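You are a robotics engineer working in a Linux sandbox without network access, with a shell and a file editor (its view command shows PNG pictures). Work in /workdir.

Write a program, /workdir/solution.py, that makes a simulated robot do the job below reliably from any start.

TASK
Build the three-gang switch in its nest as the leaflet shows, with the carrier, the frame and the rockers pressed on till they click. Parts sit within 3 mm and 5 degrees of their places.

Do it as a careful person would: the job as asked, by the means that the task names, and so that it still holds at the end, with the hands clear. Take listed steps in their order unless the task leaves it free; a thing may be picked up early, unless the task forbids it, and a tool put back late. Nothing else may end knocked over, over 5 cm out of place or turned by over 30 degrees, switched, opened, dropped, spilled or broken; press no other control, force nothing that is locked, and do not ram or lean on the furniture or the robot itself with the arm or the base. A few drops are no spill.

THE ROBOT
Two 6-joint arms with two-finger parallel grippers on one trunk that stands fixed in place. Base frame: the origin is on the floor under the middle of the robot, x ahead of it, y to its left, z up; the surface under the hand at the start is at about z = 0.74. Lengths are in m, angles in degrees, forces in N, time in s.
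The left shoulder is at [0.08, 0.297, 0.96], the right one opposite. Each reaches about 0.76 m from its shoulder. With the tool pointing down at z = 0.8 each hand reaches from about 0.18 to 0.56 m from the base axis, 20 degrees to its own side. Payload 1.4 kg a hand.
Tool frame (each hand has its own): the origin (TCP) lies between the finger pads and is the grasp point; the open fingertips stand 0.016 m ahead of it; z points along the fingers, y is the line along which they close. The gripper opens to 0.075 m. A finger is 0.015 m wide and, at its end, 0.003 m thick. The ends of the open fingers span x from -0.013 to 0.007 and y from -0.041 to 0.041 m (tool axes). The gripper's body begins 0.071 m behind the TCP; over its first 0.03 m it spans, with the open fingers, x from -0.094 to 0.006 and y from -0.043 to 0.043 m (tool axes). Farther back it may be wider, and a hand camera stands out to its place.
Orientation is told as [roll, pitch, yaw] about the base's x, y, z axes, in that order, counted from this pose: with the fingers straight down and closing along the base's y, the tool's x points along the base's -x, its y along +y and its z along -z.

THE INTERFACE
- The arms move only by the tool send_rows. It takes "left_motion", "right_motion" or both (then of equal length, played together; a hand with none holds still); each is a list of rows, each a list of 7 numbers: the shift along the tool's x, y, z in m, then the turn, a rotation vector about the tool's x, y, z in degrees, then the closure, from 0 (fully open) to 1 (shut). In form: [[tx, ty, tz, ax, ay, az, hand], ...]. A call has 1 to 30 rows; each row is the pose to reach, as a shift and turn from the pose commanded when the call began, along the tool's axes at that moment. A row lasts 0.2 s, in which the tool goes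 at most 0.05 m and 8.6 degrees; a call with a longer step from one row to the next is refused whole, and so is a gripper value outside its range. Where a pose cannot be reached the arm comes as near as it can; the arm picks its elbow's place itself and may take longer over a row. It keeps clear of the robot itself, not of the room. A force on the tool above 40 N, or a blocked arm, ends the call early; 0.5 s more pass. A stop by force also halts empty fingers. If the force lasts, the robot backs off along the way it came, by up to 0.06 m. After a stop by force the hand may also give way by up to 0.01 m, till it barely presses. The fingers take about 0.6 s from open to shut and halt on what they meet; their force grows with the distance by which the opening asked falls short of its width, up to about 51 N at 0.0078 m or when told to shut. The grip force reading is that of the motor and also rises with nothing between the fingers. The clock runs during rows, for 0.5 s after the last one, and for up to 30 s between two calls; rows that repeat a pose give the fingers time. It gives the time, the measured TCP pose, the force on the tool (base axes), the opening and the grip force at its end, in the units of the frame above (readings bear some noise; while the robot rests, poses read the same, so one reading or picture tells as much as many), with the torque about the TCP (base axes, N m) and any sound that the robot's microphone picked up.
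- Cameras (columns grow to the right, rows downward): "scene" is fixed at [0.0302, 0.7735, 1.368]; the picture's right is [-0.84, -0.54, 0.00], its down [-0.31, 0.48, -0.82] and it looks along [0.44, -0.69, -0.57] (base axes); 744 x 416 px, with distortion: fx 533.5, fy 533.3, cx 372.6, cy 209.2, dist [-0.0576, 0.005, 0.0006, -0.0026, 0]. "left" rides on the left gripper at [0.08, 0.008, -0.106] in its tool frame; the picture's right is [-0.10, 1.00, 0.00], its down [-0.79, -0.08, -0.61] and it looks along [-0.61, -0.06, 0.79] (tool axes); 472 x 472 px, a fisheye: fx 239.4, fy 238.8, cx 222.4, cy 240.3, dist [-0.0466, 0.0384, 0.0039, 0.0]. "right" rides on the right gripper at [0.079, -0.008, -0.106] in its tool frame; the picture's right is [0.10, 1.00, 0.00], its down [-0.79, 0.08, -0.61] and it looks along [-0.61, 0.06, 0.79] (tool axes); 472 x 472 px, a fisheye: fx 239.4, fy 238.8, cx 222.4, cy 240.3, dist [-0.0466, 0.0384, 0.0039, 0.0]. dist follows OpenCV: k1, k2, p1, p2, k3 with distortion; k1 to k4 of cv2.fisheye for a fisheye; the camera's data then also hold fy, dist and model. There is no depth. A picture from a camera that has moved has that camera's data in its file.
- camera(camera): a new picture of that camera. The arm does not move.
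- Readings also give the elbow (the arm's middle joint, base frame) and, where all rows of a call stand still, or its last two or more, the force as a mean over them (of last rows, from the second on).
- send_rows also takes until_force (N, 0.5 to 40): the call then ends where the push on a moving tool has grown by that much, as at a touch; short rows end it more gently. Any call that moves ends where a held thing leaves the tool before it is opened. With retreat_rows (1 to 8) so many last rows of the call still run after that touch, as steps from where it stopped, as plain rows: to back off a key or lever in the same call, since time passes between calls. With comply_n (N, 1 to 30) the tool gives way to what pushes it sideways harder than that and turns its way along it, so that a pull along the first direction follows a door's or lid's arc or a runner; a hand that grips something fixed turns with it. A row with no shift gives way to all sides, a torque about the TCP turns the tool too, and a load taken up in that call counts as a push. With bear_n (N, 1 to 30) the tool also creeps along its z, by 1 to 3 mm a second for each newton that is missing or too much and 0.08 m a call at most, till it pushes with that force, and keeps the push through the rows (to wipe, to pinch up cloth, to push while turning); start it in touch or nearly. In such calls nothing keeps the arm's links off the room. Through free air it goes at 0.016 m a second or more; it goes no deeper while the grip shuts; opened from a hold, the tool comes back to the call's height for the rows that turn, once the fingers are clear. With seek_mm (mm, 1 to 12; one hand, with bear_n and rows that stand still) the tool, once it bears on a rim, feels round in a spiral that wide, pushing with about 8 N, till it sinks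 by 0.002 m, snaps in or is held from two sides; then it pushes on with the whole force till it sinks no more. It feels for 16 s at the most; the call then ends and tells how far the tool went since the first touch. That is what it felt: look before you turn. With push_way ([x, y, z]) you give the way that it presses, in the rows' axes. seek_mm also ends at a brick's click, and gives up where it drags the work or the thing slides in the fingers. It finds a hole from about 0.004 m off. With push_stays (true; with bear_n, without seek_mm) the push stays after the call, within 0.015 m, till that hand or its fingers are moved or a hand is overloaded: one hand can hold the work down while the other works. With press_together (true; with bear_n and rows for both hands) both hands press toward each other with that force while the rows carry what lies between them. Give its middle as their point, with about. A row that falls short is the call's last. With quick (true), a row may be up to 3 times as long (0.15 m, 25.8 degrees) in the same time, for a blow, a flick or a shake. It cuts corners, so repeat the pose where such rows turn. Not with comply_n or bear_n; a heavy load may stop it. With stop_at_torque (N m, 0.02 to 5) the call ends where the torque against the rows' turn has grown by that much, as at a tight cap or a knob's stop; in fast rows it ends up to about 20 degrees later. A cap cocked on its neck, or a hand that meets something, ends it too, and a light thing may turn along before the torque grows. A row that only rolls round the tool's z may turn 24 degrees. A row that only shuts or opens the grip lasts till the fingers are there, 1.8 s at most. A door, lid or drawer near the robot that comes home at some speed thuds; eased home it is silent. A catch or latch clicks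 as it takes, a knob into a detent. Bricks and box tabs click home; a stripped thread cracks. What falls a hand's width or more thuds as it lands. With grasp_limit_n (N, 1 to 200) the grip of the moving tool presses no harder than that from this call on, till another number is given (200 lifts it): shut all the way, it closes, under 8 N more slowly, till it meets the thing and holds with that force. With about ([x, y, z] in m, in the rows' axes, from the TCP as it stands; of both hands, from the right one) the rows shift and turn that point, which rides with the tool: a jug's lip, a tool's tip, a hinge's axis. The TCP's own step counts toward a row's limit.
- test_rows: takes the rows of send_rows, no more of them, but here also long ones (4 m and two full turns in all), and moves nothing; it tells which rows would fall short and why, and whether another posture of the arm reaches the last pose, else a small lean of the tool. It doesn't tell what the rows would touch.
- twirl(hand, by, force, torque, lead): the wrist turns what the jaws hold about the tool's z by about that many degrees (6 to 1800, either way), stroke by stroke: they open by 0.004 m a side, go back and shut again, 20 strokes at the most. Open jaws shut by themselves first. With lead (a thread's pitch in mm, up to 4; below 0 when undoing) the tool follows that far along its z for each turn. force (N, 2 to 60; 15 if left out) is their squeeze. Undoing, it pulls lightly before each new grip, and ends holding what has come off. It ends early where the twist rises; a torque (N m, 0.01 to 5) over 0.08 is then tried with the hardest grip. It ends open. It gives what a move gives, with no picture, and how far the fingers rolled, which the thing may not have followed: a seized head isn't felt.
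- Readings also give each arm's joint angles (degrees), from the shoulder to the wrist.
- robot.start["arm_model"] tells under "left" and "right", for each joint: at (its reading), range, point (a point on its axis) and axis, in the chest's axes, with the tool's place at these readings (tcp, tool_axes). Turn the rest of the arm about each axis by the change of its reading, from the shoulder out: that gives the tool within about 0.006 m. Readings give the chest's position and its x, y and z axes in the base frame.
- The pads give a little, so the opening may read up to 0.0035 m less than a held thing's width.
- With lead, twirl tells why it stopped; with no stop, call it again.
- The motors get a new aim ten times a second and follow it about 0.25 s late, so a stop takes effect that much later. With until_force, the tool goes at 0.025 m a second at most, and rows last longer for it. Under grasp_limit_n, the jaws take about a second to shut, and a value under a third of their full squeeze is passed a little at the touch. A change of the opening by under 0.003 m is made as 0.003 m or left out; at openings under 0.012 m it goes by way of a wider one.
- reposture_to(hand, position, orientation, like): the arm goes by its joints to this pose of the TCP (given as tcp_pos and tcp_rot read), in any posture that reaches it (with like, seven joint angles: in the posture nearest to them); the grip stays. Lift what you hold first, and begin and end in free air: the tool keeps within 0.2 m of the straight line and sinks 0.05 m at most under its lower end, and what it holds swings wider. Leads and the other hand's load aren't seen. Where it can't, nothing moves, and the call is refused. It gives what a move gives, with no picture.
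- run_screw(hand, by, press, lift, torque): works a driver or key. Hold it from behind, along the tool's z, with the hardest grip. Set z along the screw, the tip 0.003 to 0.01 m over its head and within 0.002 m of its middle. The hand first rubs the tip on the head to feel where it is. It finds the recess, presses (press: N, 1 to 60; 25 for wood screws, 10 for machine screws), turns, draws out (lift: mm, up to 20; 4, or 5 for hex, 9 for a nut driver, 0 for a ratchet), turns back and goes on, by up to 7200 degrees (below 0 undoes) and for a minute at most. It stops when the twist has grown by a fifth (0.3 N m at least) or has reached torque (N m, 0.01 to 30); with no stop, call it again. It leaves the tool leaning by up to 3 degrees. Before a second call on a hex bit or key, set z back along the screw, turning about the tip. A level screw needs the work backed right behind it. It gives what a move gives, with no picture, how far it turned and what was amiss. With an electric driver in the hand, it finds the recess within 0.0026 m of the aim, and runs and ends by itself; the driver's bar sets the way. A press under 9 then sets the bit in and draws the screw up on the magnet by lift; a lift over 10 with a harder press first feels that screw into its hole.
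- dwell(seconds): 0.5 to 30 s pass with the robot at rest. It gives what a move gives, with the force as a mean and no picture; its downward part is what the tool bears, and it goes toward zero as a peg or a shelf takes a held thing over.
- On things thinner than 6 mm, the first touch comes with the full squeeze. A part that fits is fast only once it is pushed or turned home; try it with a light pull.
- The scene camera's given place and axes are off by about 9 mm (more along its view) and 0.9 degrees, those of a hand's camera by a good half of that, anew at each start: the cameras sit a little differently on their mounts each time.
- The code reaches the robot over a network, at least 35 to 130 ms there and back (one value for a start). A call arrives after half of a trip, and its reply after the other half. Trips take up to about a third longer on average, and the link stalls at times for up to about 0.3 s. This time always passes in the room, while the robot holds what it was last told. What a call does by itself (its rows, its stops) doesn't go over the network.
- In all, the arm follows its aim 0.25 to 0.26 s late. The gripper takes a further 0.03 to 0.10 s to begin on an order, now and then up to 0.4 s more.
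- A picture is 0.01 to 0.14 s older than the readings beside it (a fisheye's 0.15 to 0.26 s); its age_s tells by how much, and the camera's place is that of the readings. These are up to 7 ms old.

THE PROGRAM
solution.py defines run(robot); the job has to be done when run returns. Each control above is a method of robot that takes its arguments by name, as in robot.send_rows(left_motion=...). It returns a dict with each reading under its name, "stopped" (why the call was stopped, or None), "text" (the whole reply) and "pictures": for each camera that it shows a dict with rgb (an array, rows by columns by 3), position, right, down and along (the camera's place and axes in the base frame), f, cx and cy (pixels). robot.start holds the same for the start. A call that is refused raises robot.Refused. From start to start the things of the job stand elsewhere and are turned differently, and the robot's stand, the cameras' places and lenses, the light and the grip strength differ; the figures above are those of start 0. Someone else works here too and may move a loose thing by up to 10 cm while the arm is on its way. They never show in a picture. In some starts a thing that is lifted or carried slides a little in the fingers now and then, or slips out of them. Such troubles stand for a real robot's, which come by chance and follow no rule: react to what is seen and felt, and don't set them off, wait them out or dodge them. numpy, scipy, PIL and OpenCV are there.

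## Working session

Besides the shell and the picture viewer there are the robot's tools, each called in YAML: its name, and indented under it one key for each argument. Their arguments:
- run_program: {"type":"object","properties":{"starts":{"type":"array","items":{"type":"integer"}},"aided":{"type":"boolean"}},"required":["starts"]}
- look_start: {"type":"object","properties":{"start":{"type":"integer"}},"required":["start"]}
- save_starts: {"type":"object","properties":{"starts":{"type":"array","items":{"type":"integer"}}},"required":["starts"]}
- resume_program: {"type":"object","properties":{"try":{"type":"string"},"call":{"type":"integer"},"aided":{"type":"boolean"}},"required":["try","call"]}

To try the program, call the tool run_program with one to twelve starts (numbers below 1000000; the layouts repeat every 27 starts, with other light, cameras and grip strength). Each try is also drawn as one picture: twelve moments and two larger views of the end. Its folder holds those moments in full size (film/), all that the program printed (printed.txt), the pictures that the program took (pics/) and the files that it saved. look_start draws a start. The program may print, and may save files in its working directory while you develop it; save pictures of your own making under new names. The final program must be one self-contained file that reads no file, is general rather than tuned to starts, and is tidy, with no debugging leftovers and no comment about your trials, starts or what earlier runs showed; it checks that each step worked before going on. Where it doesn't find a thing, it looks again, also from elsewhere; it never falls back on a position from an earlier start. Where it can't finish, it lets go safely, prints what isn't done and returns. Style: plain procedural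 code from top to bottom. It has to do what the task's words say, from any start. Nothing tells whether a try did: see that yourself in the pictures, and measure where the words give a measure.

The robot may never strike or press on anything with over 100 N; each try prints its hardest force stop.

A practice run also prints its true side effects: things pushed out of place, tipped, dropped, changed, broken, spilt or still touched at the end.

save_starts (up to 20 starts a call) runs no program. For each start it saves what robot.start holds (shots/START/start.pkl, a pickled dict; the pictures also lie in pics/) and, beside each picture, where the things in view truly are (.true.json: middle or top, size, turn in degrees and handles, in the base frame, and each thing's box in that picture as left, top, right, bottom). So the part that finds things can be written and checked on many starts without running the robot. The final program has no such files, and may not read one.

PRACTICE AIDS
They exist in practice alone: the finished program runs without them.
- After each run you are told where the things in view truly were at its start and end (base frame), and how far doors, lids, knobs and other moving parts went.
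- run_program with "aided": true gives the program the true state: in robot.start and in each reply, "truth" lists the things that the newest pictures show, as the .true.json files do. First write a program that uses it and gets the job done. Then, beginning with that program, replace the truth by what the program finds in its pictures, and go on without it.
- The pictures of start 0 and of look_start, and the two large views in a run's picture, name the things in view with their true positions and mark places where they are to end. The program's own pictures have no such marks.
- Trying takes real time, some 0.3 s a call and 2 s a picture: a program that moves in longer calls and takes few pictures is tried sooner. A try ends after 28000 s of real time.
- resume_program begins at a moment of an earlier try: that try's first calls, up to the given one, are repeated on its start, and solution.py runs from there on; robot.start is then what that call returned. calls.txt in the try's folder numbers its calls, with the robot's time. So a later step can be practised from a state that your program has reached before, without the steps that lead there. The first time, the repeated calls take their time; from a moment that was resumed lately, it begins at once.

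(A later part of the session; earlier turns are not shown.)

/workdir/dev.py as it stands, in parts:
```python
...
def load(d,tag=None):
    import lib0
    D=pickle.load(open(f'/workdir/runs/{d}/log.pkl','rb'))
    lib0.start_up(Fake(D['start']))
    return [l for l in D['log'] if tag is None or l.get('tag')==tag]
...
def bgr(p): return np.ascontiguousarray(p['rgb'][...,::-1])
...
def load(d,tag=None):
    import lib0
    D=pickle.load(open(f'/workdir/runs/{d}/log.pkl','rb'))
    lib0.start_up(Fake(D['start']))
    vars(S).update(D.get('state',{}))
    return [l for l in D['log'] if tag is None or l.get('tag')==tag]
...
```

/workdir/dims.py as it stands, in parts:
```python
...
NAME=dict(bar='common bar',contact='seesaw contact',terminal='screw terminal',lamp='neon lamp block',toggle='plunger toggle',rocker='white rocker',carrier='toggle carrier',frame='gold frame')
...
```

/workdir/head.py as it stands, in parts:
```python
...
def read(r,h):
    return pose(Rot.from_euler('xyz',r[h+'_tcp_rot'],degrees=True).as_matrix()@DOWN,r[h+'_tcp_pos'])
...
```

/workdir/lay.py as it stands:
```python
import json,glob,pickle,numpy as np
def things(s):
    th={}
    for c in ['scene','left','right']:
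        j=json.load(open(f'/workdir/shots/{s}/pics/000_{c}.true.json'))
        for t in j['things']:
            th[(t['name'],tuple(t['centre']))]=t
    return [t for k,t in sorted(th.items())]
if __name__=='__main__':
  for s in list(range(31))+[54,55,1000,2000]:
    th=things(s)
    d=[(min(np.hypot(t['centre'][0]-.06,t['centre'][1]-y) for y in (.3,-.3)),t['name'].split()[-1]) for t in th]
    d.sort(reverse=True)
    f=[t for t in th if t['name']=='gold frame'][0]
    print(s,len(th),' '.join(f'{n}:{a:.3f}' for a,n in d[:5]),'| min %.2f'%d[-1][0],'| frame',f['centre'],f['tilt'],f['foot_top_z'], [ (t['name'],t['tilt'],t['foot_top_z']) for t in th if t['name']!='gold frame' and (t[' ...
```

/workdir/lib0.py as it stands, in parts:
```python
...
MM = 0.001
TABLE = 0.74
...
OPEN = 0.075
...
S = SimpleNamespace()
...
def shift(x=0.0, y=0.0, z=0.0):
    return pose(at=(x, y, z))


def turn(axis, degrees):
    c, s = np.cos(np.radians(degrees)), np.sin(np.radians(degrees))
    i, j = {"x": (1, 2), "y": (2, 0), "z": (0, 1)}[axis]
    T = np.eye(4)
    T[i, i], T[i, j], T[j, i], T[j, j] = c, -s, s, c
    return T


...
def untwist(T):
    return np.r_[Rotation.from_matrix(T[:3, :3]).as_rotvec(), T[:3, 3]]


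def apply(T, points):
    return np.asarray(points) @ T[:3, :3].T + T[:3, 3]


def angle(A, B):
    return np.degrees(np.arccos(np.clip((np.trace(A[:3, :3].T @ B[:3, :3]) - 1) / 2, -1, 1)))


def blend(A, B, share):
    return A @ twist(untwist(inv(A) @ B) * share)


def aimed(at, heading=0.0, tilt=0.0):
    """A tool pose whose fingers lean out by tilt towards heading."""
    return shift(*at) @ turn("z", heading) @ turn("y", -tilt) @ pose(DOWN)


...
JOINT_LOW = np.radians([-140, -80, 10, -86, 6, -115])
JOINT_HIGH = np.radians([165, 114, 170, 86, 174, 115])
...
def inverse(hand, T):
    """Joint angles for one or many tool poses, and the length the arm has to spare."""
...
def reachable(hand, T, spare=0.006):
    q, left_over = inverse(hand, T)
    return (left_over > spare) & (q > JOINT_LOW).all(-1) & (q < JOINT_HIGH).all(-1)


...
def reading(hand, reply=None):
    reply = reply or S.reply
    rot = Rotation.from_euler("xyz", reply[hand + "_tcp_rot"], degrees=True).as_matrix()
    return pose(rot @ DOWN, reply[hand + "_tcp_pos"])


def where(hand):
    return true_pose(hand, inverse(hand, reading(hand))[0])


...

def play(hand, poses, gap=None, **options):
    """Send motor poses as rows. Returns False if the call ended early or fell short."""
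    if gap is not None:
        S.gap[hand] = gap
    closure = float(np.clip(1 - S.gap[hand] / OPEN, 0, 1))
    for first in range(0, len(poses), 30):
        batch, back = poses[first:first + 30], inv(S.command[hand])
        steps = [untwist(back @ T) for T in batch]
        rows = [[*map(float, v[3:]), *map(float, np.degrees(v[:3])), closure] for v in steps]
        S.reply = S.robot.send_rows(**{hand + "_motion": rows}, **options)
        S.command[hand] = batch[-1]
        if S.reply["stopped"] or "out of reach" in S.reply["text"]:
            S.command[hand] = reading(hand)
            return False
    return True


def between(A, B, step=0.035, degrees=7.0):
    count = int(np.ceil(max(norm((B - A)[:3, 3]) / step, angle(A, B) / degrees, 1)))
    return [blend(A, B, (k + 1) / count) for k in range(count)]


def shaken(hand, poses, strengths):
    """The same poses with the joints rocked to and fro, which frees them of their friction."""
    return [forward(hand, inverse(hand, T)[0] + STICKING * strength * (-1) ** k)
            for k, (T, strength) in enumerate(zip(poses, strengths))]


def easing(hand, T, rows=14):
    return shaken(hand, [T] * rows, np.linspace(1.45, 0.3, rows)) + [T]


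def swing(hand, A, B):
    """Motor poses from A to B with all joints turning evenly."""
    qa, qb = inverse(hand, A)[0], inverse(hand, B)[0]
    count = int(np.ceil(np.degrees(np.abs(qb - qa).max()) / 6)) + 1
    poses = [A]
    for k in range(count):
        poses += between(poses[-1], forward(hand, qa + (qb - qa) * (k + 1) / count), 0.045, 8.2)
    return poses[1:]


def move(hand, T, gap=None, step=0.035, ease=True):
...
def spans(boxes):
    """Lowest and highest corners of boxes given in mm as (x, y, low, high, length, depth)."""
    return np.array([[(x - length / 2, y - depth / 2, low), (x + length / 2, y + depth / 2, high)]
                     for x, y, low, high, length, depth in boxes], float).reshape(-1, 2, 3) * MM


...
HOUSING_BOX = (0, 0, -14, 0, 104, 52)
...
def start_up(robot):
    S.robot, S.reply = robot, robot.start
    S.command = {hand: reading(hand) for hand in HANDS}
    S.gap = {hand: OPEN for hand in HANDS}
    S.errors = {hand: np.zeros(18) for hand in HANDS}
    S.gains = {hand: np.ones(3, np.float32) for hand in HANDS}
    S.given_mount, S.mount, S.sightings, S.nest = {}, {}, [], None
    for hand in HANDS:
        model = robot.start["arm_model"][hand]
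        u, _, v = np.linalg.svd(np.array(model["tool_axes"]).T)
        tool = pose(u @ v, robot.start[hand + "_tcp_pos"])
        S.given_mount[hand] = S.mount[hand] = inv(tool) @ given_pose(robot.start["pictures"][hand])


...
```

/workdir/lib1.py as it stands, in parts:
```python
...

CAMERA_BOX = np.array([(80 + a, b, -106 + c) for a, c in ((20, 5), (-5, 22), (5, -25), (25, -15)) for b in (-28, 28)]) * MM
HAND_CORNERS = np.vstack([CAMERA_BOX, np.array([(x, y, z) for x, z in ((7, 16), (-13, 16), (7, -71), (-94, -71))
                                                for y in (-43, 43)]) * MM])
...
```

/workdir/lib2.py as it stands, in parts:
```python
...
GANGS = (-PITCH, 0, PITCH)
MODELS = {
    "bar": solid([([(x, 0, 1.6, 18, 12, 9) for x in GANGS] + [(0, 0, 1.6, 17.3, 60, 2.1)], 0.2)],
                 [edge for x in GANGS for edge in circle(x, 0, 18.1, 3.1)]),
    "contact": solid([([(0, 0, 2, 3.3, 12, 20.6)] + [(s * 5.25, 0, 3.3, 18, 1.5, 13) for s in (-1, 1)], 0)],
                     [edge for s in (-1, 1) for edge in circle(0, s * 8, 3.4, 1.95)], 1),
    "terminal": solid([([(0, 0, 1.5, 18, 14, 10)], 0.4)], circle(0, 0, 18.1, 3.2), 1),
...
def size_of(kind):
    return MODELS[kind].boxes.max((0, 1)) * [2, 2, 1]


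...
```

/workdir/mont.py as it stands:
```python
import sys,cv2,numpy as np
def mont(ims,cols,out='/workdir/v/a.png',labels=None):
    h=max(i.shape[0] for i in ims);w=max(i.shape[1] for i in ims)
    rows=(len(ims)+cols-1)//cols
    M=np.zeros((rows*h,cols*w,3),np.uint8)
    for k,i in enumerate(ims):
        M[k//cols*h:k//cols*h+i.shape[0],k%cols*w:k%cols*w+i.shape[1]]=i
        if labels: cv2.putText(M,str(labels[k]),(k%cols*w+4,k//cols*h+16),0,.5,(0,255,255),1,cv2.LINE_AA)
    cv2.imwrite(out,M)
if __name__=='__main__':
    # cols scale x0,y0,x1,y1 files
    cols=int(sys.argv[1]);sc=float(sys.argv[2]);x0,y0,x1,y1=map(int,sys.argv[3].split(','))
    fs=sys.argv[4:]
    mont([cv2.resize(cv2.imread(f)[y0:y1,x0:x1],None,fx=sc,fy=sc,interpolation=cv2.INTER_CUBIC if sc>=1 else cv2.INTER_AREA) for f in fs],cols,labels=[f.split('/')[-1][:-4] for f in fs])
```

resume_program:
  try: "011_start18"
  call: 70

```text
start 18: the program crashed; ended at 290 s after 47 calls; force stops 0; side effects: none; picture: runs/018_start18/film.png
truly, at the start (base frame, m): common bar middle [0.498, 0.199, 0.749], turned 39.0 degrees; neon lamp block middle [0.425, 0.092, 0.749], turned -15.0 degrees; screw terminal middle [0.488, 0.373, 0.749], turned 169.0 degrees; seesaw contact middle [0.352, -0.023, 0.749], turned 143.0 degrees; plunger toggle middle [0.65, -0.013, 0.753], turned 17.0 degrees; screw terminal middle [0.541, 0.411, 0.749], turned -100.0 degrees; seesaw contact middle [0.613, 0.186, 0.749], turned -31.0 degrees; plunger toggle middle [0.387, -0.088, 0.753], turned -50.0 degrees; screw terminal middle [0.588, -0.064, 0.749], turned -15.0 degrees; seesaw contact middle [0.439, 0.272, 0.749], turned 119.0 degrees; plunger toggle middle [0.625, -0.279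, 0.753], turned -160.0 degrees; toggle carrier middle [0.399, 0.18, 0.749], turned -85.0 degrees; gold frame middle [0.512, -0.213, 0.744], turned -140.0 degrees; white rocker middle [0.376, 0.021, 0.746], turned -89.0 degrees; white rocker middle [0.739, -0.214, 0.746], turned -38.0 degrees; white rocker middle [0.531, -0.107, 0.746], turned 128.0 degrees
truly, at the end (base frame, m): common bar middle [0.498, 0.199, 0.749], turned 39.0 degrees; neon lamp block middle [0.425, 0.092, 0.749], turned -15.0 degrees; screw terminal middle [0.488, 0.373, 0.749], turned 169.0 degrees; seesaw contact middle [0.352, -0.023, 0.749], turned 143.0 degrees; plunger toggle middle [0.65, -0.013, 0.753], turned 17.0 degrees; screw terminal middle [0.541, 0.411, 0.749], turned -100.0 degrees; seesaw contact middle [0.613, 0.186, 0.749], turned -31.0 degrees; plunger toggle middle [0.387, -0.088, 0.753], turned -50.0 degrees; screw terminal middle [0.588, -0.064, 0.749], turned -15.0 degrees; seesaw contact middle [0.439, 0.272, 0.749], turned 119.0 degrees; plunger toggle middle [0.625, -0.279, 0.753], turned -160.0 degrees; toggle carrier middle [0.399, 0.18, 0.749], turned -85.0 degrees; gold frame middle [0.512, -0.213, 0.744], turned -140.0 degrees; white rocker middle [0.376, 0.021, 0.746], turned -89.0 degrees; white rocker middle [0.739, -0.214, 0.746], turned -38.0 degrees; white rocker middle [0.531, -0.107, 0.746], turned 128.0 degrees
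tilt 65 True True
75:73/0.5 67:66/0.2 59:58/0.3 51:49/0.4 43:40/0.6 35:41/-1.0 27:40/-0.8 cam z 12 [-4.0, -3.0, 7.0]
tilt 55 True True
75:73/0.4 67:64/0.4 59:59/0.1 51:49/0.2 43:41/0.3 35:34/0.1 27:27/0.3 19:19/0.1 11:13/-0.3 3:15/-1.4 cam z 9 [-0.0, 1.0, 4.0]
tilt 75 True True
75:74/0.1 67:67/0.1 59:67/-1.0 cam z 17 [1.0, 0.0, 1.0]
tilt -50 True True
75:74/-0.0 67:67/0.0 59:60/-0.0 51:54/-0.0 43:43/0.1 35:42/0.5 27:43/1.5 cam z 170 [2.0, -4.0, 13.0]
tilt -60 True True
75:75/-0.0 67:66/-0.0 59:59/-0.1 51:59/1.0 43:60/2.2 cam z 178 [0.0, -4.0, 10.0]
Traceback (most recent call last):
  File "solution.py", line 15, in run
    T=aimed((.06+r*np.cos(.2),.3+r*np.sin(.2),.81),11.5,55);ok=move(h,T);print(r,ok,'%.1f'%(inverse(h,motor_pose(h,T))[1]/MM),tw(inv(T)@where(h)),r1(S.reply[h+'_joint angles']))
                                                               ~~~~^^^^^
  File "/workdir/lib0.py", line 207, in move
    return play(hand, between(S.command[hand], goal, step) + (easing(hand, goal) if ease else []), gap)
  File "/workdir/lib0.py", line 171, in play
    S.reply = S.robot.send_rows(**{hand + "_motion": rows}, **options)
              ~~~~~~~~~~~~~~~~~^^^^^^^^^^^^^^^^^^^^^^^^^^^^^^^^^^^^^^^
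Refused: row 13 steps farther than a row can; nothing moved
```

```bash
cd /workdir
cat > t11.py <<'E'
from lib3 import *
from lay import things
from dims import NAME
K={v:k for k,v in NAME.items()}
HO={'bar':[(0,0,0),(0,0,90),(30,0,0),(-30,0,0)],'contact':[(0,0,90)],'terminal':[(0,0,0),(0,0,90)],'lamp':[(0,0,0),(0,0,90)],'carrier':[(0,0,0),(35,0,0),(-35,0,0)],'toggle':[(0,0,0),(0,0,90)],
'frame':[(x,y,0) for x in(-30,0,30) for y in(-29.5,29.5)]+[(52,0,90),(-52,0,90)],'rocker':[(0,0,0),(0,0,90)]}
Z={'bar':12,'contact':12,'terminal':12,'lamp':12,'carrier':10,'toggle':20,'frame':7,'rocker':7}
for s in range(27):
    out=[]
    for t in things(s):
        k=K.get(t['name'])
        if not k: continue
        T=shift(*t['centre'][:2],TABLE)@turn('z',t['yaw']);res=None
        for skew in(0,10,20,30,40,50,60,70):
            for tilt in range(0,57,2):
                G=np.array([T@shift(x*MM,y*MM,Z[k]*MM)@aimed((0,0,0),w+f+a,tilt)@shift(z=-.014) for x,y,w in HO[k] for f in(0,180) for a in(skew,-skew)])
                if any(reachable(h,G,.003).any() for h in HANDS): res=(skew,tilt);break
            if res: break
        if res is None or res[0] or res[1]>44: out.append('%s%s'%(k,res))
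    print(s,*out)
E
python3 t11.py
```

```text
0 rocker(0, 48)
1
2 contact(40, 50)
3 carrier(40, 52)
4 contact(40, 50)
5 toggle(0, 48) toggle(0, 50)
6
7 toggleNone
8
9
10 carrier(30, 48) rocker(0, 48)
11 bar(0, 50) terminal(10, 54)
12
13 contact(10, 0)
14 carrier(10, 52) rocker(0, 50)
15
16 toggle(0, 46)
17 terminal(0, 48)
18 rocker(10, 56)
19 toggle(0, 46) rocker(0, 52)
20 toggle(10, 56)
21 toggle(0, 48) carrier(10, 38)
22 terminal(0, 46)
23 rockerNone
24 lamp(0, 48)
25 frame(0, 48)
26 toggle(0, 46) contact(10, 46)
```

```bash
cd /workdir && cat > t12.py <<'E'
from lib3 import *
from lay import things
for z in(6,12,22):
  o=[]
  for tilt in(45,50,54,57,60,65,70):
    r=np.arange(.6,.8,.001);G=np.array([aimed((.06+a,.3,TABLE+z*MM),0,tilt)@shift(z=-.016) for a in r]);o.append('%d: %.3f/%.3f'%(tilt,r[reachable('left',G,.003)].max(),r[reachable('left',G,.0)].max()))
  print(z,*o)
for s,n in((7,'toggle'),(23,'rocker'),(20,'toggle'),(18,'rocker'),(11,'terminal'),(3,'carrier')):
  for t in things(s):
    d=min((np.hypot(t['centre'][0]-.06,t['centre'][1]-y),np.degrees(np.arctan2(t['centre'][1]-y,t['centre'][0]-.06))) for y in (.3,-.3))
    if n in t['name'] and d[0]>.66: print(s,n,t['centre'],t['yaw'],'r %.3f az %.0f'%d)
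E
python3 t12.py
```

```text
6 45: 0.683/0.686 50: 0.701/0.704 54: 0.714/0.717 57: 0.723/0.726 60: 0.731/0.734 65: 0.742/0.745 70: 0.752/0.755
12 45: 0.683/0.686 50: 0.701/0.704 54: 0.714/0.717 57: 0.723/0.726 60: 0.731/0.734 65: 0.743/0.746 70: 0.753/0.756
22 45: 0.683/0.686 50: 0.701/0.704 54: 0.714/0.717 57: 0.724/0.727 60: 0.732/0.735 65: 0.744/0.747 70: 0.754/0.757
7 toggle [0.731, -0.028, 0.753] 124.0 r 0.724 az 22
23 rocker [0.784, -0.242, 0.746] -75.0 r 0.726 az 5
20 toggle [0.708, -0.011, 0.753] -33.0 r 0.710 az 24
18 rocker [0.739, -0.214, 0.746] -38.0 r 0.684 az 7
11 terminal [0.705, 0.04, 0.749] -143.0 r 0.695 az -22
```

```bash
cd /workdir && python3 - <<'E'
import re
s=open('lib0.py').read()
old=s[s.index("def play("):s.index("def shaken(")]
new='''def between(A, B, step=0.035, degrees=7.0):
    count = int(np.ceil(max(norm((B - A)[:3, 3]) / step, angle(A, B) / degrees, 1)))
    return [blend(A, B, (k + 1) / count) for k in range(count)]


def play(hand, poses, gap=None, **options):
    """Send motor poses as rows. Returns False if the call ended early or fell short."""
    if gap is not None:
        S.gap[hand] = gap
    closure = float(np.clip(1 - S.gap[hand] / OPEN, 0, 1))
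    poses = [T for A, B in zip([S.command[hand]] + poses, poses) for T in between(A, B, 0.046, 8.4)]
    for first in range(0, len(poses), 30):
        batch, back = poses[first:first + 30], inv(S.command[hand])
        steps = [untwist(back @ T) for T in batch]
        rows = [[*map(float, v[3:]), *map(float, np.degrees(v[:3])), closure] for v in steps]
        S.reply = S.robot.send_rows(**{hand + "_motion": rows}, **options)
        S.command[hand] = batch[-1]
        S.clicks += "click" in S.reply["text"]
        if S.reply["stopped"] or "out of reach" in S.reply["text"]:
            S.command[hand] = reading(hand)
            return False
    return True


'''
s=s.replace(old,new)
s=s.replace("S.given_mount, S.mount, S.sightings, S.nest = {}, {}, [], None","S.given_mount, S.mount, S.sightings, S.nest, S.clicks = {}, {}, [], None, 0")
open('lib0.py','w').write(s)
E
python3 -c "
import pickle,numpy as np
d=pickle.load(open('/workdir/nest27.pkl','rb'));print(type(d));print(d if not isinstance(d,dict) else {k:np.round(v,3).tolist() if not isinstance(v,tuple) else v for k,v in list(d.items())[:3]})
D=pickle.load(open('/workdir/runs/017_start18/log.pkl','rb'));print(D['reply']['text']);print(D['reply'].keys())
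" | cut -c1-700 | head -60
```

```text
<class 'tuple'>
(array([ 72.24330405,   9.07136803,  17.94204523,  12.4183078 ,
        20.53819839,   0.3967396 ,  29.98842551,  14.37714027,
        10.08517164, -17.33372928,   8.38232629,  14.37924237,
        44.42657291,   0.24870308,  33.97977079,  31.44870279,
        21.69765404,   9.68491241,  -6.64925103,  57.50864508,
         9.39540742,  29.52646085,  66.78935226,  37.81838537,
       -13.34321692,   4.10596621, 148.92486251,  91.59509448]), [array([[-0.80666214, -0.59066607, -0.020243  , -0.05645216],
       [-0.45269932,  0.59549879,  0.66365994, -0.04738996],
       [-0.37994673,  0.54451334, -0.74776046,  0.17829296],
       [ 0.        ,  0.        ,  0.        ,  1.        ]]), array([[-0.21425013,  0.97587278,  0.04206184,  0.08328639],
       [ 0.67574528,  0.11698884,  0.7277925 , -0.0389598 ],
       [ 0.70531213,  0.18435273, -0.6845063 ,  0.21799377],
       [ 0.        ,  0.        ,  0.        ,  1.        ]]), array([[-0.89657946, -0.43980994,  0.05208162,  0.01425606],
       [-0.12731197,  0.36857745,  0.92083784, -0.08138944],
       [-0.42418975,  0.81897368, -0.38645204,  0.26996762],
       [ 0.        ,  0.        ,  0.        ,  1.        ]]), array([[-0.98993941, -0.14127899, -0.00775915,  0.05881333],
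       [-0.06860428,  0.43130256,  0.89959522, -0.05282247],
       [-0.12374736,  0.89107707, -0.43665575,  0.24406486],
       [ 0.        ,  0.        ,  0.        ,  1.        ]]), array([[-0.59492325,  0.80329882, -0.02788057, -0.03746649],
       [ 0.29095716,  0.24755807,  0.92415309, -0.08903524],
       [ 0.74927315,  0.54168811, -0.3810036 ,  0.21082062],
       [ 0.        ,  0.        ,  0.        ,  1.        ]]), array([[-0.77754282,  0.62803996, -0.03151144, -0.02178786],
       [ 0.38533692,  0.51546755,  0.76538139, -0.06216327],
       [ 0.49693322,  0.58297428, -0.64280507,  0.24773976],
       [ 0.        ,  0.        ,  0.        ,  1.        ]]), array([[-0.96787335, -0.22815768, -0.10566579, -0.03089745],
       [-0.22946535,  0.62970009,  0.74217481, -0.03300532],
       [-0.10279512,  0.74257786, -0.66182421,  0.20200635],
       [ 0.        ,  0.        ,  0.        ,  1.        ]]), array([[-0.81529764,  0.57422831,  0.0745091 ,  0.06714385],
       [ 0.34136462,  0.37271168,  0.8628767 , -0.05525625],
       [ 0.46771782,  0.72893611, -0.49989219,  0.22791194],
       [ 0.        ,  0.        ,  0.        ,  1.        ]]), array([[-0.67019759,  0.74193102, -0.01932728, -0.0332915 ],
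       [ 0.27762429,  0.27476281,  0.92055969, -0.08959501],
       [ 0.68830222,  0.61159117, -0.39012345,  0.18929569],
       [ 0.        ,  0.        ,  0.        ,  1.        ]]), array([[-0.90386816, -0.40930262, -0.12447375, -0.00609395],
       [-0.27661022,  0.33717507,  0.89988875, -0.11924767],
       [-0.32635737,  0.8478115 , -0.4179791 ,  0.14505457],
       [ 0.        ,  0.        ,  0.        ,  1.        ]]), array([[-0.92161964, -0.32533369,  0.21160159, -0.02280232],
       [ 0.04742945,  0.44672745,  0.89341202, -0.03506028],
       [-0.38518526,  0.83342221, -0.3962824 ,  0.1605936 ],
       [ 0.        ,  0.        ,  0.        ,  1.        ]]), array([[-0.74963468, -0.66156543, -0.01946863, -0.03017241],
       [-0.49050727,  0.535575  ,  0.68743148, -0.03779912],
       [-0.44435399,  0.52487198, -0.72598825,  0.20228029],
       [ 0.        ,  0.        ,  0.        ,  1.        ]]), array([[-0.64796111,  0.74061507,  0.17786431, -0.0205116 ],
       [ 0.47746042,  0.21300751,  0.85244316, -0.05022936],
       [ 0.59344582,  0.63727319, -0.49163496,  0.16019963],
       [ 0.        ,  0.        ,  0.        ,  1.        ]]), array([[-0.43945359,  0.89600152, -0.06373243,  0.05612923],
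       [ 0.37101927,  0.24566996,  0.89553949, -0.10960468],
       [ 0.81806188,  0.36990208, -0.44039437,  0.19833391],
       [ 0.        ,  0.        ,  0.        ,  1.        ]]), array([[-0.98169892, -0.15467139, -0.1111035 ,  0.03729458],
       [-0.16654004,  0.41429359,  0.89477664, -0.07197922],
       [-0.09236688,  0.89690445, -0.43247055,  0.27628278],
       [ 0.        ,  0.        ,  0.        ,  1.        ]]), array([[-0.97481445,  0.2124499 , -0.06783676, -0.02022625],
       [ 0.01580798,  0.3692347 ,  0.92920172, -0.08446299],
       [ 0.22245649,  0.90472691, -0.36329373,  0.21649096],
       [ 0.        ,  0.        ,  0.        ,  1.        ]]), array([[-8.31445914e-01, -5.54078487e-01, -4.11670092e-02,
         3.71782352e-04],
       [-2.84088066e-01,  3.60284067e-01,  8.88532139e-01,
        -7.68553097e-02],
       [-4.77484725e-01,  7.50461472e-01, -4.56963801e-01,
```

```bash
cd /workdir && python3 -c "
from lib3 import *
from dev import *
from mont import mont
L=load('010_start7');print([(k,l.get('tag'),l.get('kind')) for k,l in enumerate(L)])
L=load('011_start18');print([(k,l.get('tag')) for k,l in enumerate(L)])
mont([bgr(l) for l in L if l['tag']=='survey'],4)
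" | cut -c1-1500
```

```text
[(0, 'finger', None), (1, 'finger', None), (2, 'finger', None), (3, 'survey', None), (4, 'survey', None), (5, 'survey', None), (6, 'survey', None), (7, 'nest', None), (8, 'nest', None), (9, 'nest', None), (10, 'nest', None), (11, 'nest', None), (12, 'nest', None), (13, 'nest', None), (14, 'nest', None), (15, 'finger', None), (16, 'finger', None), (17, 'finger', None), (18, 'survey', None), (19, 'survey', None), (20, 'survey', None), (21, 'survey', None), (22, 'nest', None), (23, 'nest', None), (24, 'nest', None), (25, 'nest', None), (26, 'nest', None), (27, 'nest', None), (28, 'nest', None), (29, 'nest', None), (30, 'lamp', None), (31, 'lamp', None), (32, 'lamp', None), (33, 'lamp', None), (34, 'contact', None), (35, 'contact', None), (36, 'contact', None), (37, 'contact', None), (38, 'terminal', None), (39, 'terminal', None), (40, 'terminal', None), (41, 'rocker', None), (42, 'rocker', None), (43, 'rocker', None), (44, 'rocker', None), (45, 'carrier', None), (46, 'carrier', None), (47, 'carrier', None), (48, 'carrier', None), (49, 'bar', None), (50, 'bar', None), (51, 'bar', None), (52, 'toggle', None), (53, 'toggle', None), (54, 'toggle', None), (55, 'toggle', None), (56, 'frame', None), (57, 'frame', None), (58, 'frame', None)]
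[(0, 'finger'), (1, 'finger'), (2, 'finger'), (3, 'survey'), (4, 'survey'), (5, 'survey'), (6, 'survey'), (7, 'nest'), (8, 'nest'), (9, 'nest'), (10, 'nest'), (11, 'nest'), (12, 'nest'), (13, 'nest'), (14, 'nest'), (15, 'finger'), (16, 'finger'), (17, 'finger'), (18, 'survey'), (19, 'survey'), (20, 'survey'), (21, 'survey'), (22, 'nest'), (23, 'nest'), (24, 'nest'), (25, 'nest'), (26, 'nest'), (27, 'nest'), (28, 'nest'), (29, 'nest')]
```

View /workdir/v/a.png

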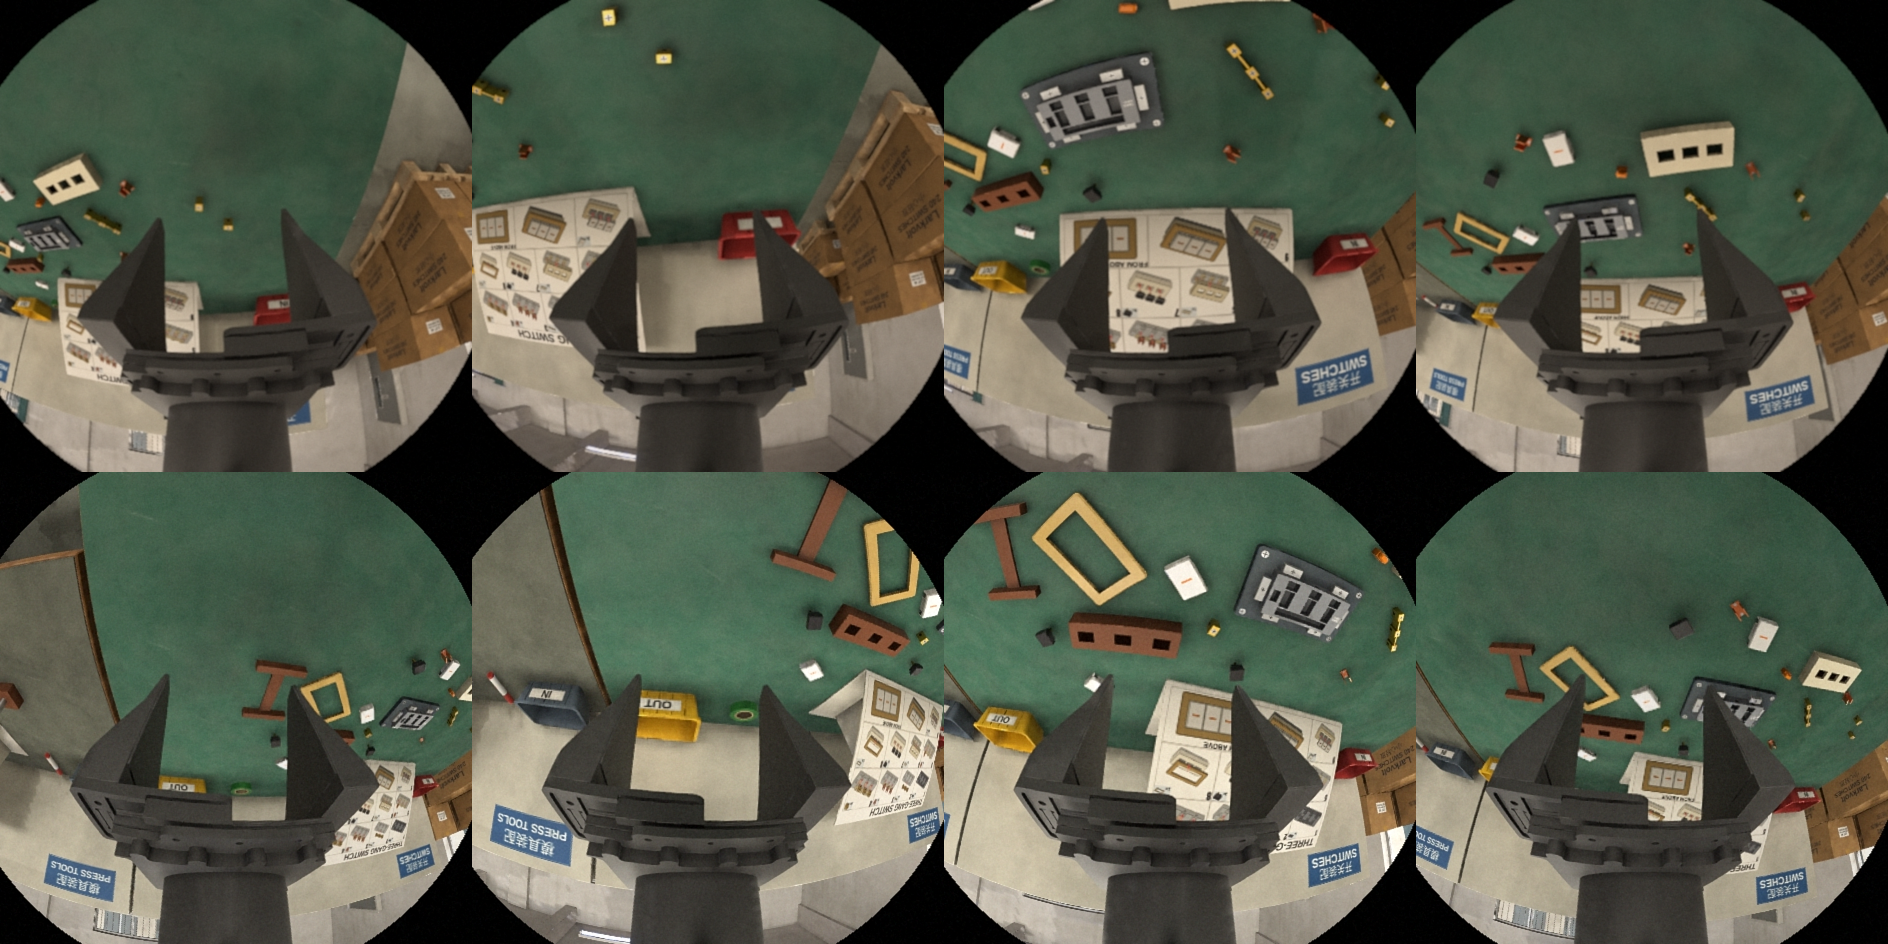

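```bash
cd /workdir && cp lib3.py lib3_old.py && sed -i 's/from lib3 import/from lib3_old import/' exp.py && cat > lib3.py <<'E'
from lib2 import *

# ---------------------------------------------------------------- where the parts go
# seats: in the nest's frame. depth: how far a part sinks once it meets its rim. lead: the outline that meets
# the rim, and its height on the part. cap: it goes over its seat, not into it. All in mm.

FITS = {
    "bar": dict(seats=[(0, 17.95, -10)], depth=9.5, lead=(72, 9, 0.5), cap=False),
    "contact": dict(seats=[(x, 0.4, -10) for x in GANGS], depth=9.5, lead=(12, 20.4, 0.5), cap=False),
    "terminal": dict(seats=[(x, -17.35, -10) for x in GANGS], depth=9.5, lead=(14, 10, 0.5), cap=False),
    "lamp": dict(seats=[(44.45, 0.25, -10)], depth=9.5, lead=(8, 14, 0.5), cap=False),
    "carrier": dict(seats=[(0, 0, -5)], depth=5, lead=(104.6, 52.6, 0), cap=True),
    "toggle": dict(seats=[(x, 0, -4.4) for x in GANGS], depth=5.4, lead=(19, 15, 12), cap=False),
    "frame": dict(seats=[(0, 0, 9)], depth=4, lead=(109.5, 57.5, 0), cap=True),
    "rocker": dict(seats=[(x, 0, 14.6) for x in GANGS], depth=7, lead=(24.4, 20.4, 0), cap=True),
}
# Where a part may be gripped: a box of it, and the axes along which the fingers may close on that.
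HOLDS = {
    "bar": [((0, 0, 1.6, 18, 12, 9), "yz"), ((0, 0, 1.6, 18, 72, 9), "x")] + [((x, 0, 1.6, 18, 12, 9), "y") for x in (-30, 30)],
    "contact": [((0, 0, 2, 18, 12, 13), "xy")],
    "terminal": [((0, 0, 1.5, 18, 14, 10), "xy")],
    "lamp": [((0, 0, 0.5, 16.5, 8, 14), "xy")],
    "carrier": [((0, 0, 0, 18, 109, 57), "y")],
    "toggle": [((0, 0, 17.4, 26, 24, 20), "xy")],
    "frame": [((0, 0, 4, 9, 118, 72), "y")] + [((0, y, 4, 9, 91, 13), "y") for y in (-29.5, 29.5)]
    + [((x, 0, 4, 9, 13.25, 46), "x") for x in (-52.4, 52.4)],
    "rocker": [((0, 0, 7, 12, 29.4, 44), "x"), ((0, 0, 0, 12, 29, 44), "y")],
}
HULLS = {kind: spans([(0, 0, 0, *size_of(kind)[[2, 0, 1]] / MM)]) for kind in MODELS}
HULLS.update(contact=spans([(0, 0, 0, 3.3, 12, 20.6), (0, 0, 0, 18, 12, 13)]),
             toggle=MODELS["toggle"].boxes, frame=MODELS["frame"].boxes)
NEST_BOXES = spans([HOUSING_BOX, (0, 0, -24, -13, 150, 92), (0, 0, -14, -6.6, 125, 30), (0, 0, -14, -6.6, 90, 73)])
TIP = np.array([0, 0, 0.016])
FLIPS = (np.eye(4), turn("z", 180))


def seat_of(kind, number):
    return shift(*np.array(FITS[kind]["seats"][number]) * MM)


# ---------------------------------------------------------------- room for the hand

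def hand_points(gap):
    """Points all over the hand, in the tool's frame, and the room that each of them should keep."""
    z, share, outside, side = np.meshgrid(np.r_[16:-4:-2.5, -4:-63:-6], np.linspace(0, 1, 5), (0, 1), (-1, 1))
    back, thick = np.interp(-z, [-16, 6, 51], [-8, -26, -97]), np.interp(-z, [-16, 6, 45], [3, 6.5, 22])
    y = side * (gap / MM / 2 + outside * (thick + share * (3 - thick)))
    fingers = np.stack([7 + share * (back - 7), y, z], -1).reshape(-1, 3)
    body = list(itertools.product((-97, -45, 7), (-43, 0, 43), (-60, -100)))
    points = np.vstack([fingers, body, CAMERA_BOX / MM]) * MM
    return points, np.clip(0.06 * (TIP[2] - points[:, 2]) - 0.5 * MM, 0, 2.5 * MM)


def clearance(poses, gap, things):
    """For each tool pose, the least distance of the hand from the things, each a pose and its boxes."""
    points, keep = hand_points(gap)
    points = points @ poses[..., :3, :3].swapaxes(-1, -2) + poses[..., None, :3, 3]
    room = np.full(poses.shape[:-2], 0.02)
    for T, boxes in things:
        local = apply(inv(T), points)
        near = ((local > boxes.min((0, 1)) - 0.012) & (local < boxes.max((0, 1)) + 0.012)).all(-1)
        if near.any():
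            distance = np.full(near.shape, 0.02)
            distance[near] = np.maximum(boxes[:, 0] - local[near][:, None], local[near][:, None] - boxes[:, 1]).max(-1).min(-1)
            room = np.minimum(room, (distance - keep).min(-1))
    return room


def headroom(poses, gaps):
    """For each tool pose, the height of the hand's lowest point above the table."""
    points = np.vstack([np.array([(7, 3, 16), (-8, 3, 16), (-99, 24, -49)]) * MM, CAMERA_BOX])
    points[:, 1] = np.abs(points[:, 1])
    up = poses[..., 2, :3] * [1, 0, 1] - np.abs(poses[..., 2, :3]) * [0, 1, 0]
    return (up @ points.T).min(-1) + up[..., 1] * gaps / 2 + poses[..., 2, 3] - TABLE


def assembly(nest):
    return [(nest, NEST_BOXES)] + [(nest @ seat_of(kind, number), HULLS[kind]) for kind, number in S.built]


def obstacles(part=None):
    return assembly(S.nest) + S.fixtures + [(other.pose, HULLS[other.kind]) for other in S.loose if other is not part]


def strain(hand, poses):
    """How awkward the tool poses are for the arm; endless where it does not reach."""
    q, spare = inverse(hand, poses)
    margin = np.degrees(np.minimum(q - JOINT_LOW, JOINT_HIGH - q)).min(-1)
    return np.where((spare > 2 * MM) & (margin > 0), 4 * MM / np.maximum(spare, MM) + 3 / (np.abs(margin) + 2), np.inf)


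def tilt_of(poses):
    return np.degrees(np.arctan2(-poses[..., 2, 0], -poses[..., 2, 2]))


# ---------------------------------------------------------------- grips

@functools.cache
def grips_of(kind):
    """Tool poses in the part's frame, the widths that they grip, and how poor a hold each gives."""
    pitches = np.arange(-177, 180, 3)
    tools = np.array([aimed((0, 0, 0), 0, pitch) @ shift(*-TIP) for pitch in pitches])
    poses, widths, costs = [], [], []
    for box, axes in HOLDS[kind]:
        low, high = spans([box])[0]
        for axis in axes:
            face = shift(*(low + high) / 2) @ {"x": turn("z", 90), "y": np.eye(4), "z": turn("x", 90)}[axis]
            long, wide, tall = np.abs(face[:3, :3].T @ (high - low))
            spots = np.array(list(itertools.product(np.arange(-long / 2 + MM / 2, long / 2, MM), [0], np.arange(-tall / 2 + MM / 2, tall / 2, MM))))
            along = np.linspace(-1, 1, 7 + 2 * int(long / 0.025)) * (long / 2 + 2 * MM)
            for u, v in itertools.product(along, np.arange(tall / 2 - 1.5 * MM, -tall / 2 - 4 * MM, -1.5 * MM)):
                local = (spots - (u, 0, v)) @ tools[:, :3, :3]
                x, back = local[..., 0], -local[..., 2]
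                touched = (back > 0) & (back < 0.025) & (x < 7 * MM) & (x > -7 * MM - 0.8 * back)
                area = touched.sum(1)
                deep = np.where(touched, back, 0).sum(1) / np.maximum(area, 1)
                middle = apply(face, touched @ spots / np.maximum(area, 1)[:, None])
                cost = (30 / np.clip(area, 1, 100) + 2.5 * MM / np.clip(deep, 0.1 * MM, 4 * MM) + deep / 0.02
                        + norm(middle[:, :2], axis=1) / 0.03 + 0.5 * (wide > OPEN - 0.008))
                good = (area > 22) & (deep > 1.5 * MM)
                for flip in FLIPS:
                    poses.append(face @ shift(u, 0, v) @ flip @ tools[good] if flip is FLIPS[0] else face @ flip @ shift(u, 0, v) @ tools[good])
                    widths.append(np.full(good.sum(), wide))
                    costs.append(cost[good])
    return SimpleNamespace(poses=np.concatenate(poses), widths=np.concatenate(widths), costs=np.concatenate(costs))
E
sed -i '1s/.*/import functools\nimport itertools/' lib0.py
python3 - <<'E'
s=open('/workdir/lib1.py').read()
s=s.replace("CAMERA_BOX = np.array([(80 + a, b, -106 + c) for a, c in ((20, 5), (-5, 22), (5, -25), (25, -15)) for b in (-28, 28)]) * MM",
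"CAMERA_BOX = apply(shift(80, 0, -106) @ turn(\"y\", -37), list(itertools.product((-11, 11), (-26, -13, 0, 13, 26), (-28, -12, 3)))) * MM")
s=s.replace("((7, 16), (-13, 16), (7, -71), (-94, -71))","((7, 16), (-13, 16), (7, -71), (-97, -51))")
open('/workdir/lib1.py','w').write(s)
E
python3 -c "
from lib3 import *
import time
print(np.round(CAMERA_BOX[[0,2,15,17]]/MM))
for k in MODELS:
    t=time.time();g=grips_of(k);print(k,len(g.poses),'%.1f s'%(time.time()-t),np.round(g.costs.min(),2))
"; python3 mont.py 3 3 380,60,500,150 shots/0/pics/000_scene.png shots/1/pics/000_scene.png shots/2/pics/000_scene.png shots/3/pics/000_scene.png shots/4/pics/000_scene.png shots/5/pics/000_scene.png; ls runs/018_start18/film | head -20
```

```text
[[  88.  -26. -135.]
 [  69.  -26. -110.]
 [ 106.  -26. -122.]
 [  87.  -26.  -97.]]
bar 69292 0.1 s 1.13
contact 30956 0.0 s 1.13
terminal 30696 0.1 s 1.13
lamp 29976 0.0 s 1.12
carrier 43964 0.5 s 1.14
toggle 18306 0.0 s 1.13
frame 59612 0.2 s 1.72
rocker 23708 0.0 s 1.13
00_117s.png
01_123s.png
02_140s.png
03_148s.png
04_159s.png
05_180s.png
06_191s.png
07_217s.png
08_231s.png
09_246s.png
10_278s.png
11_290s.png
```

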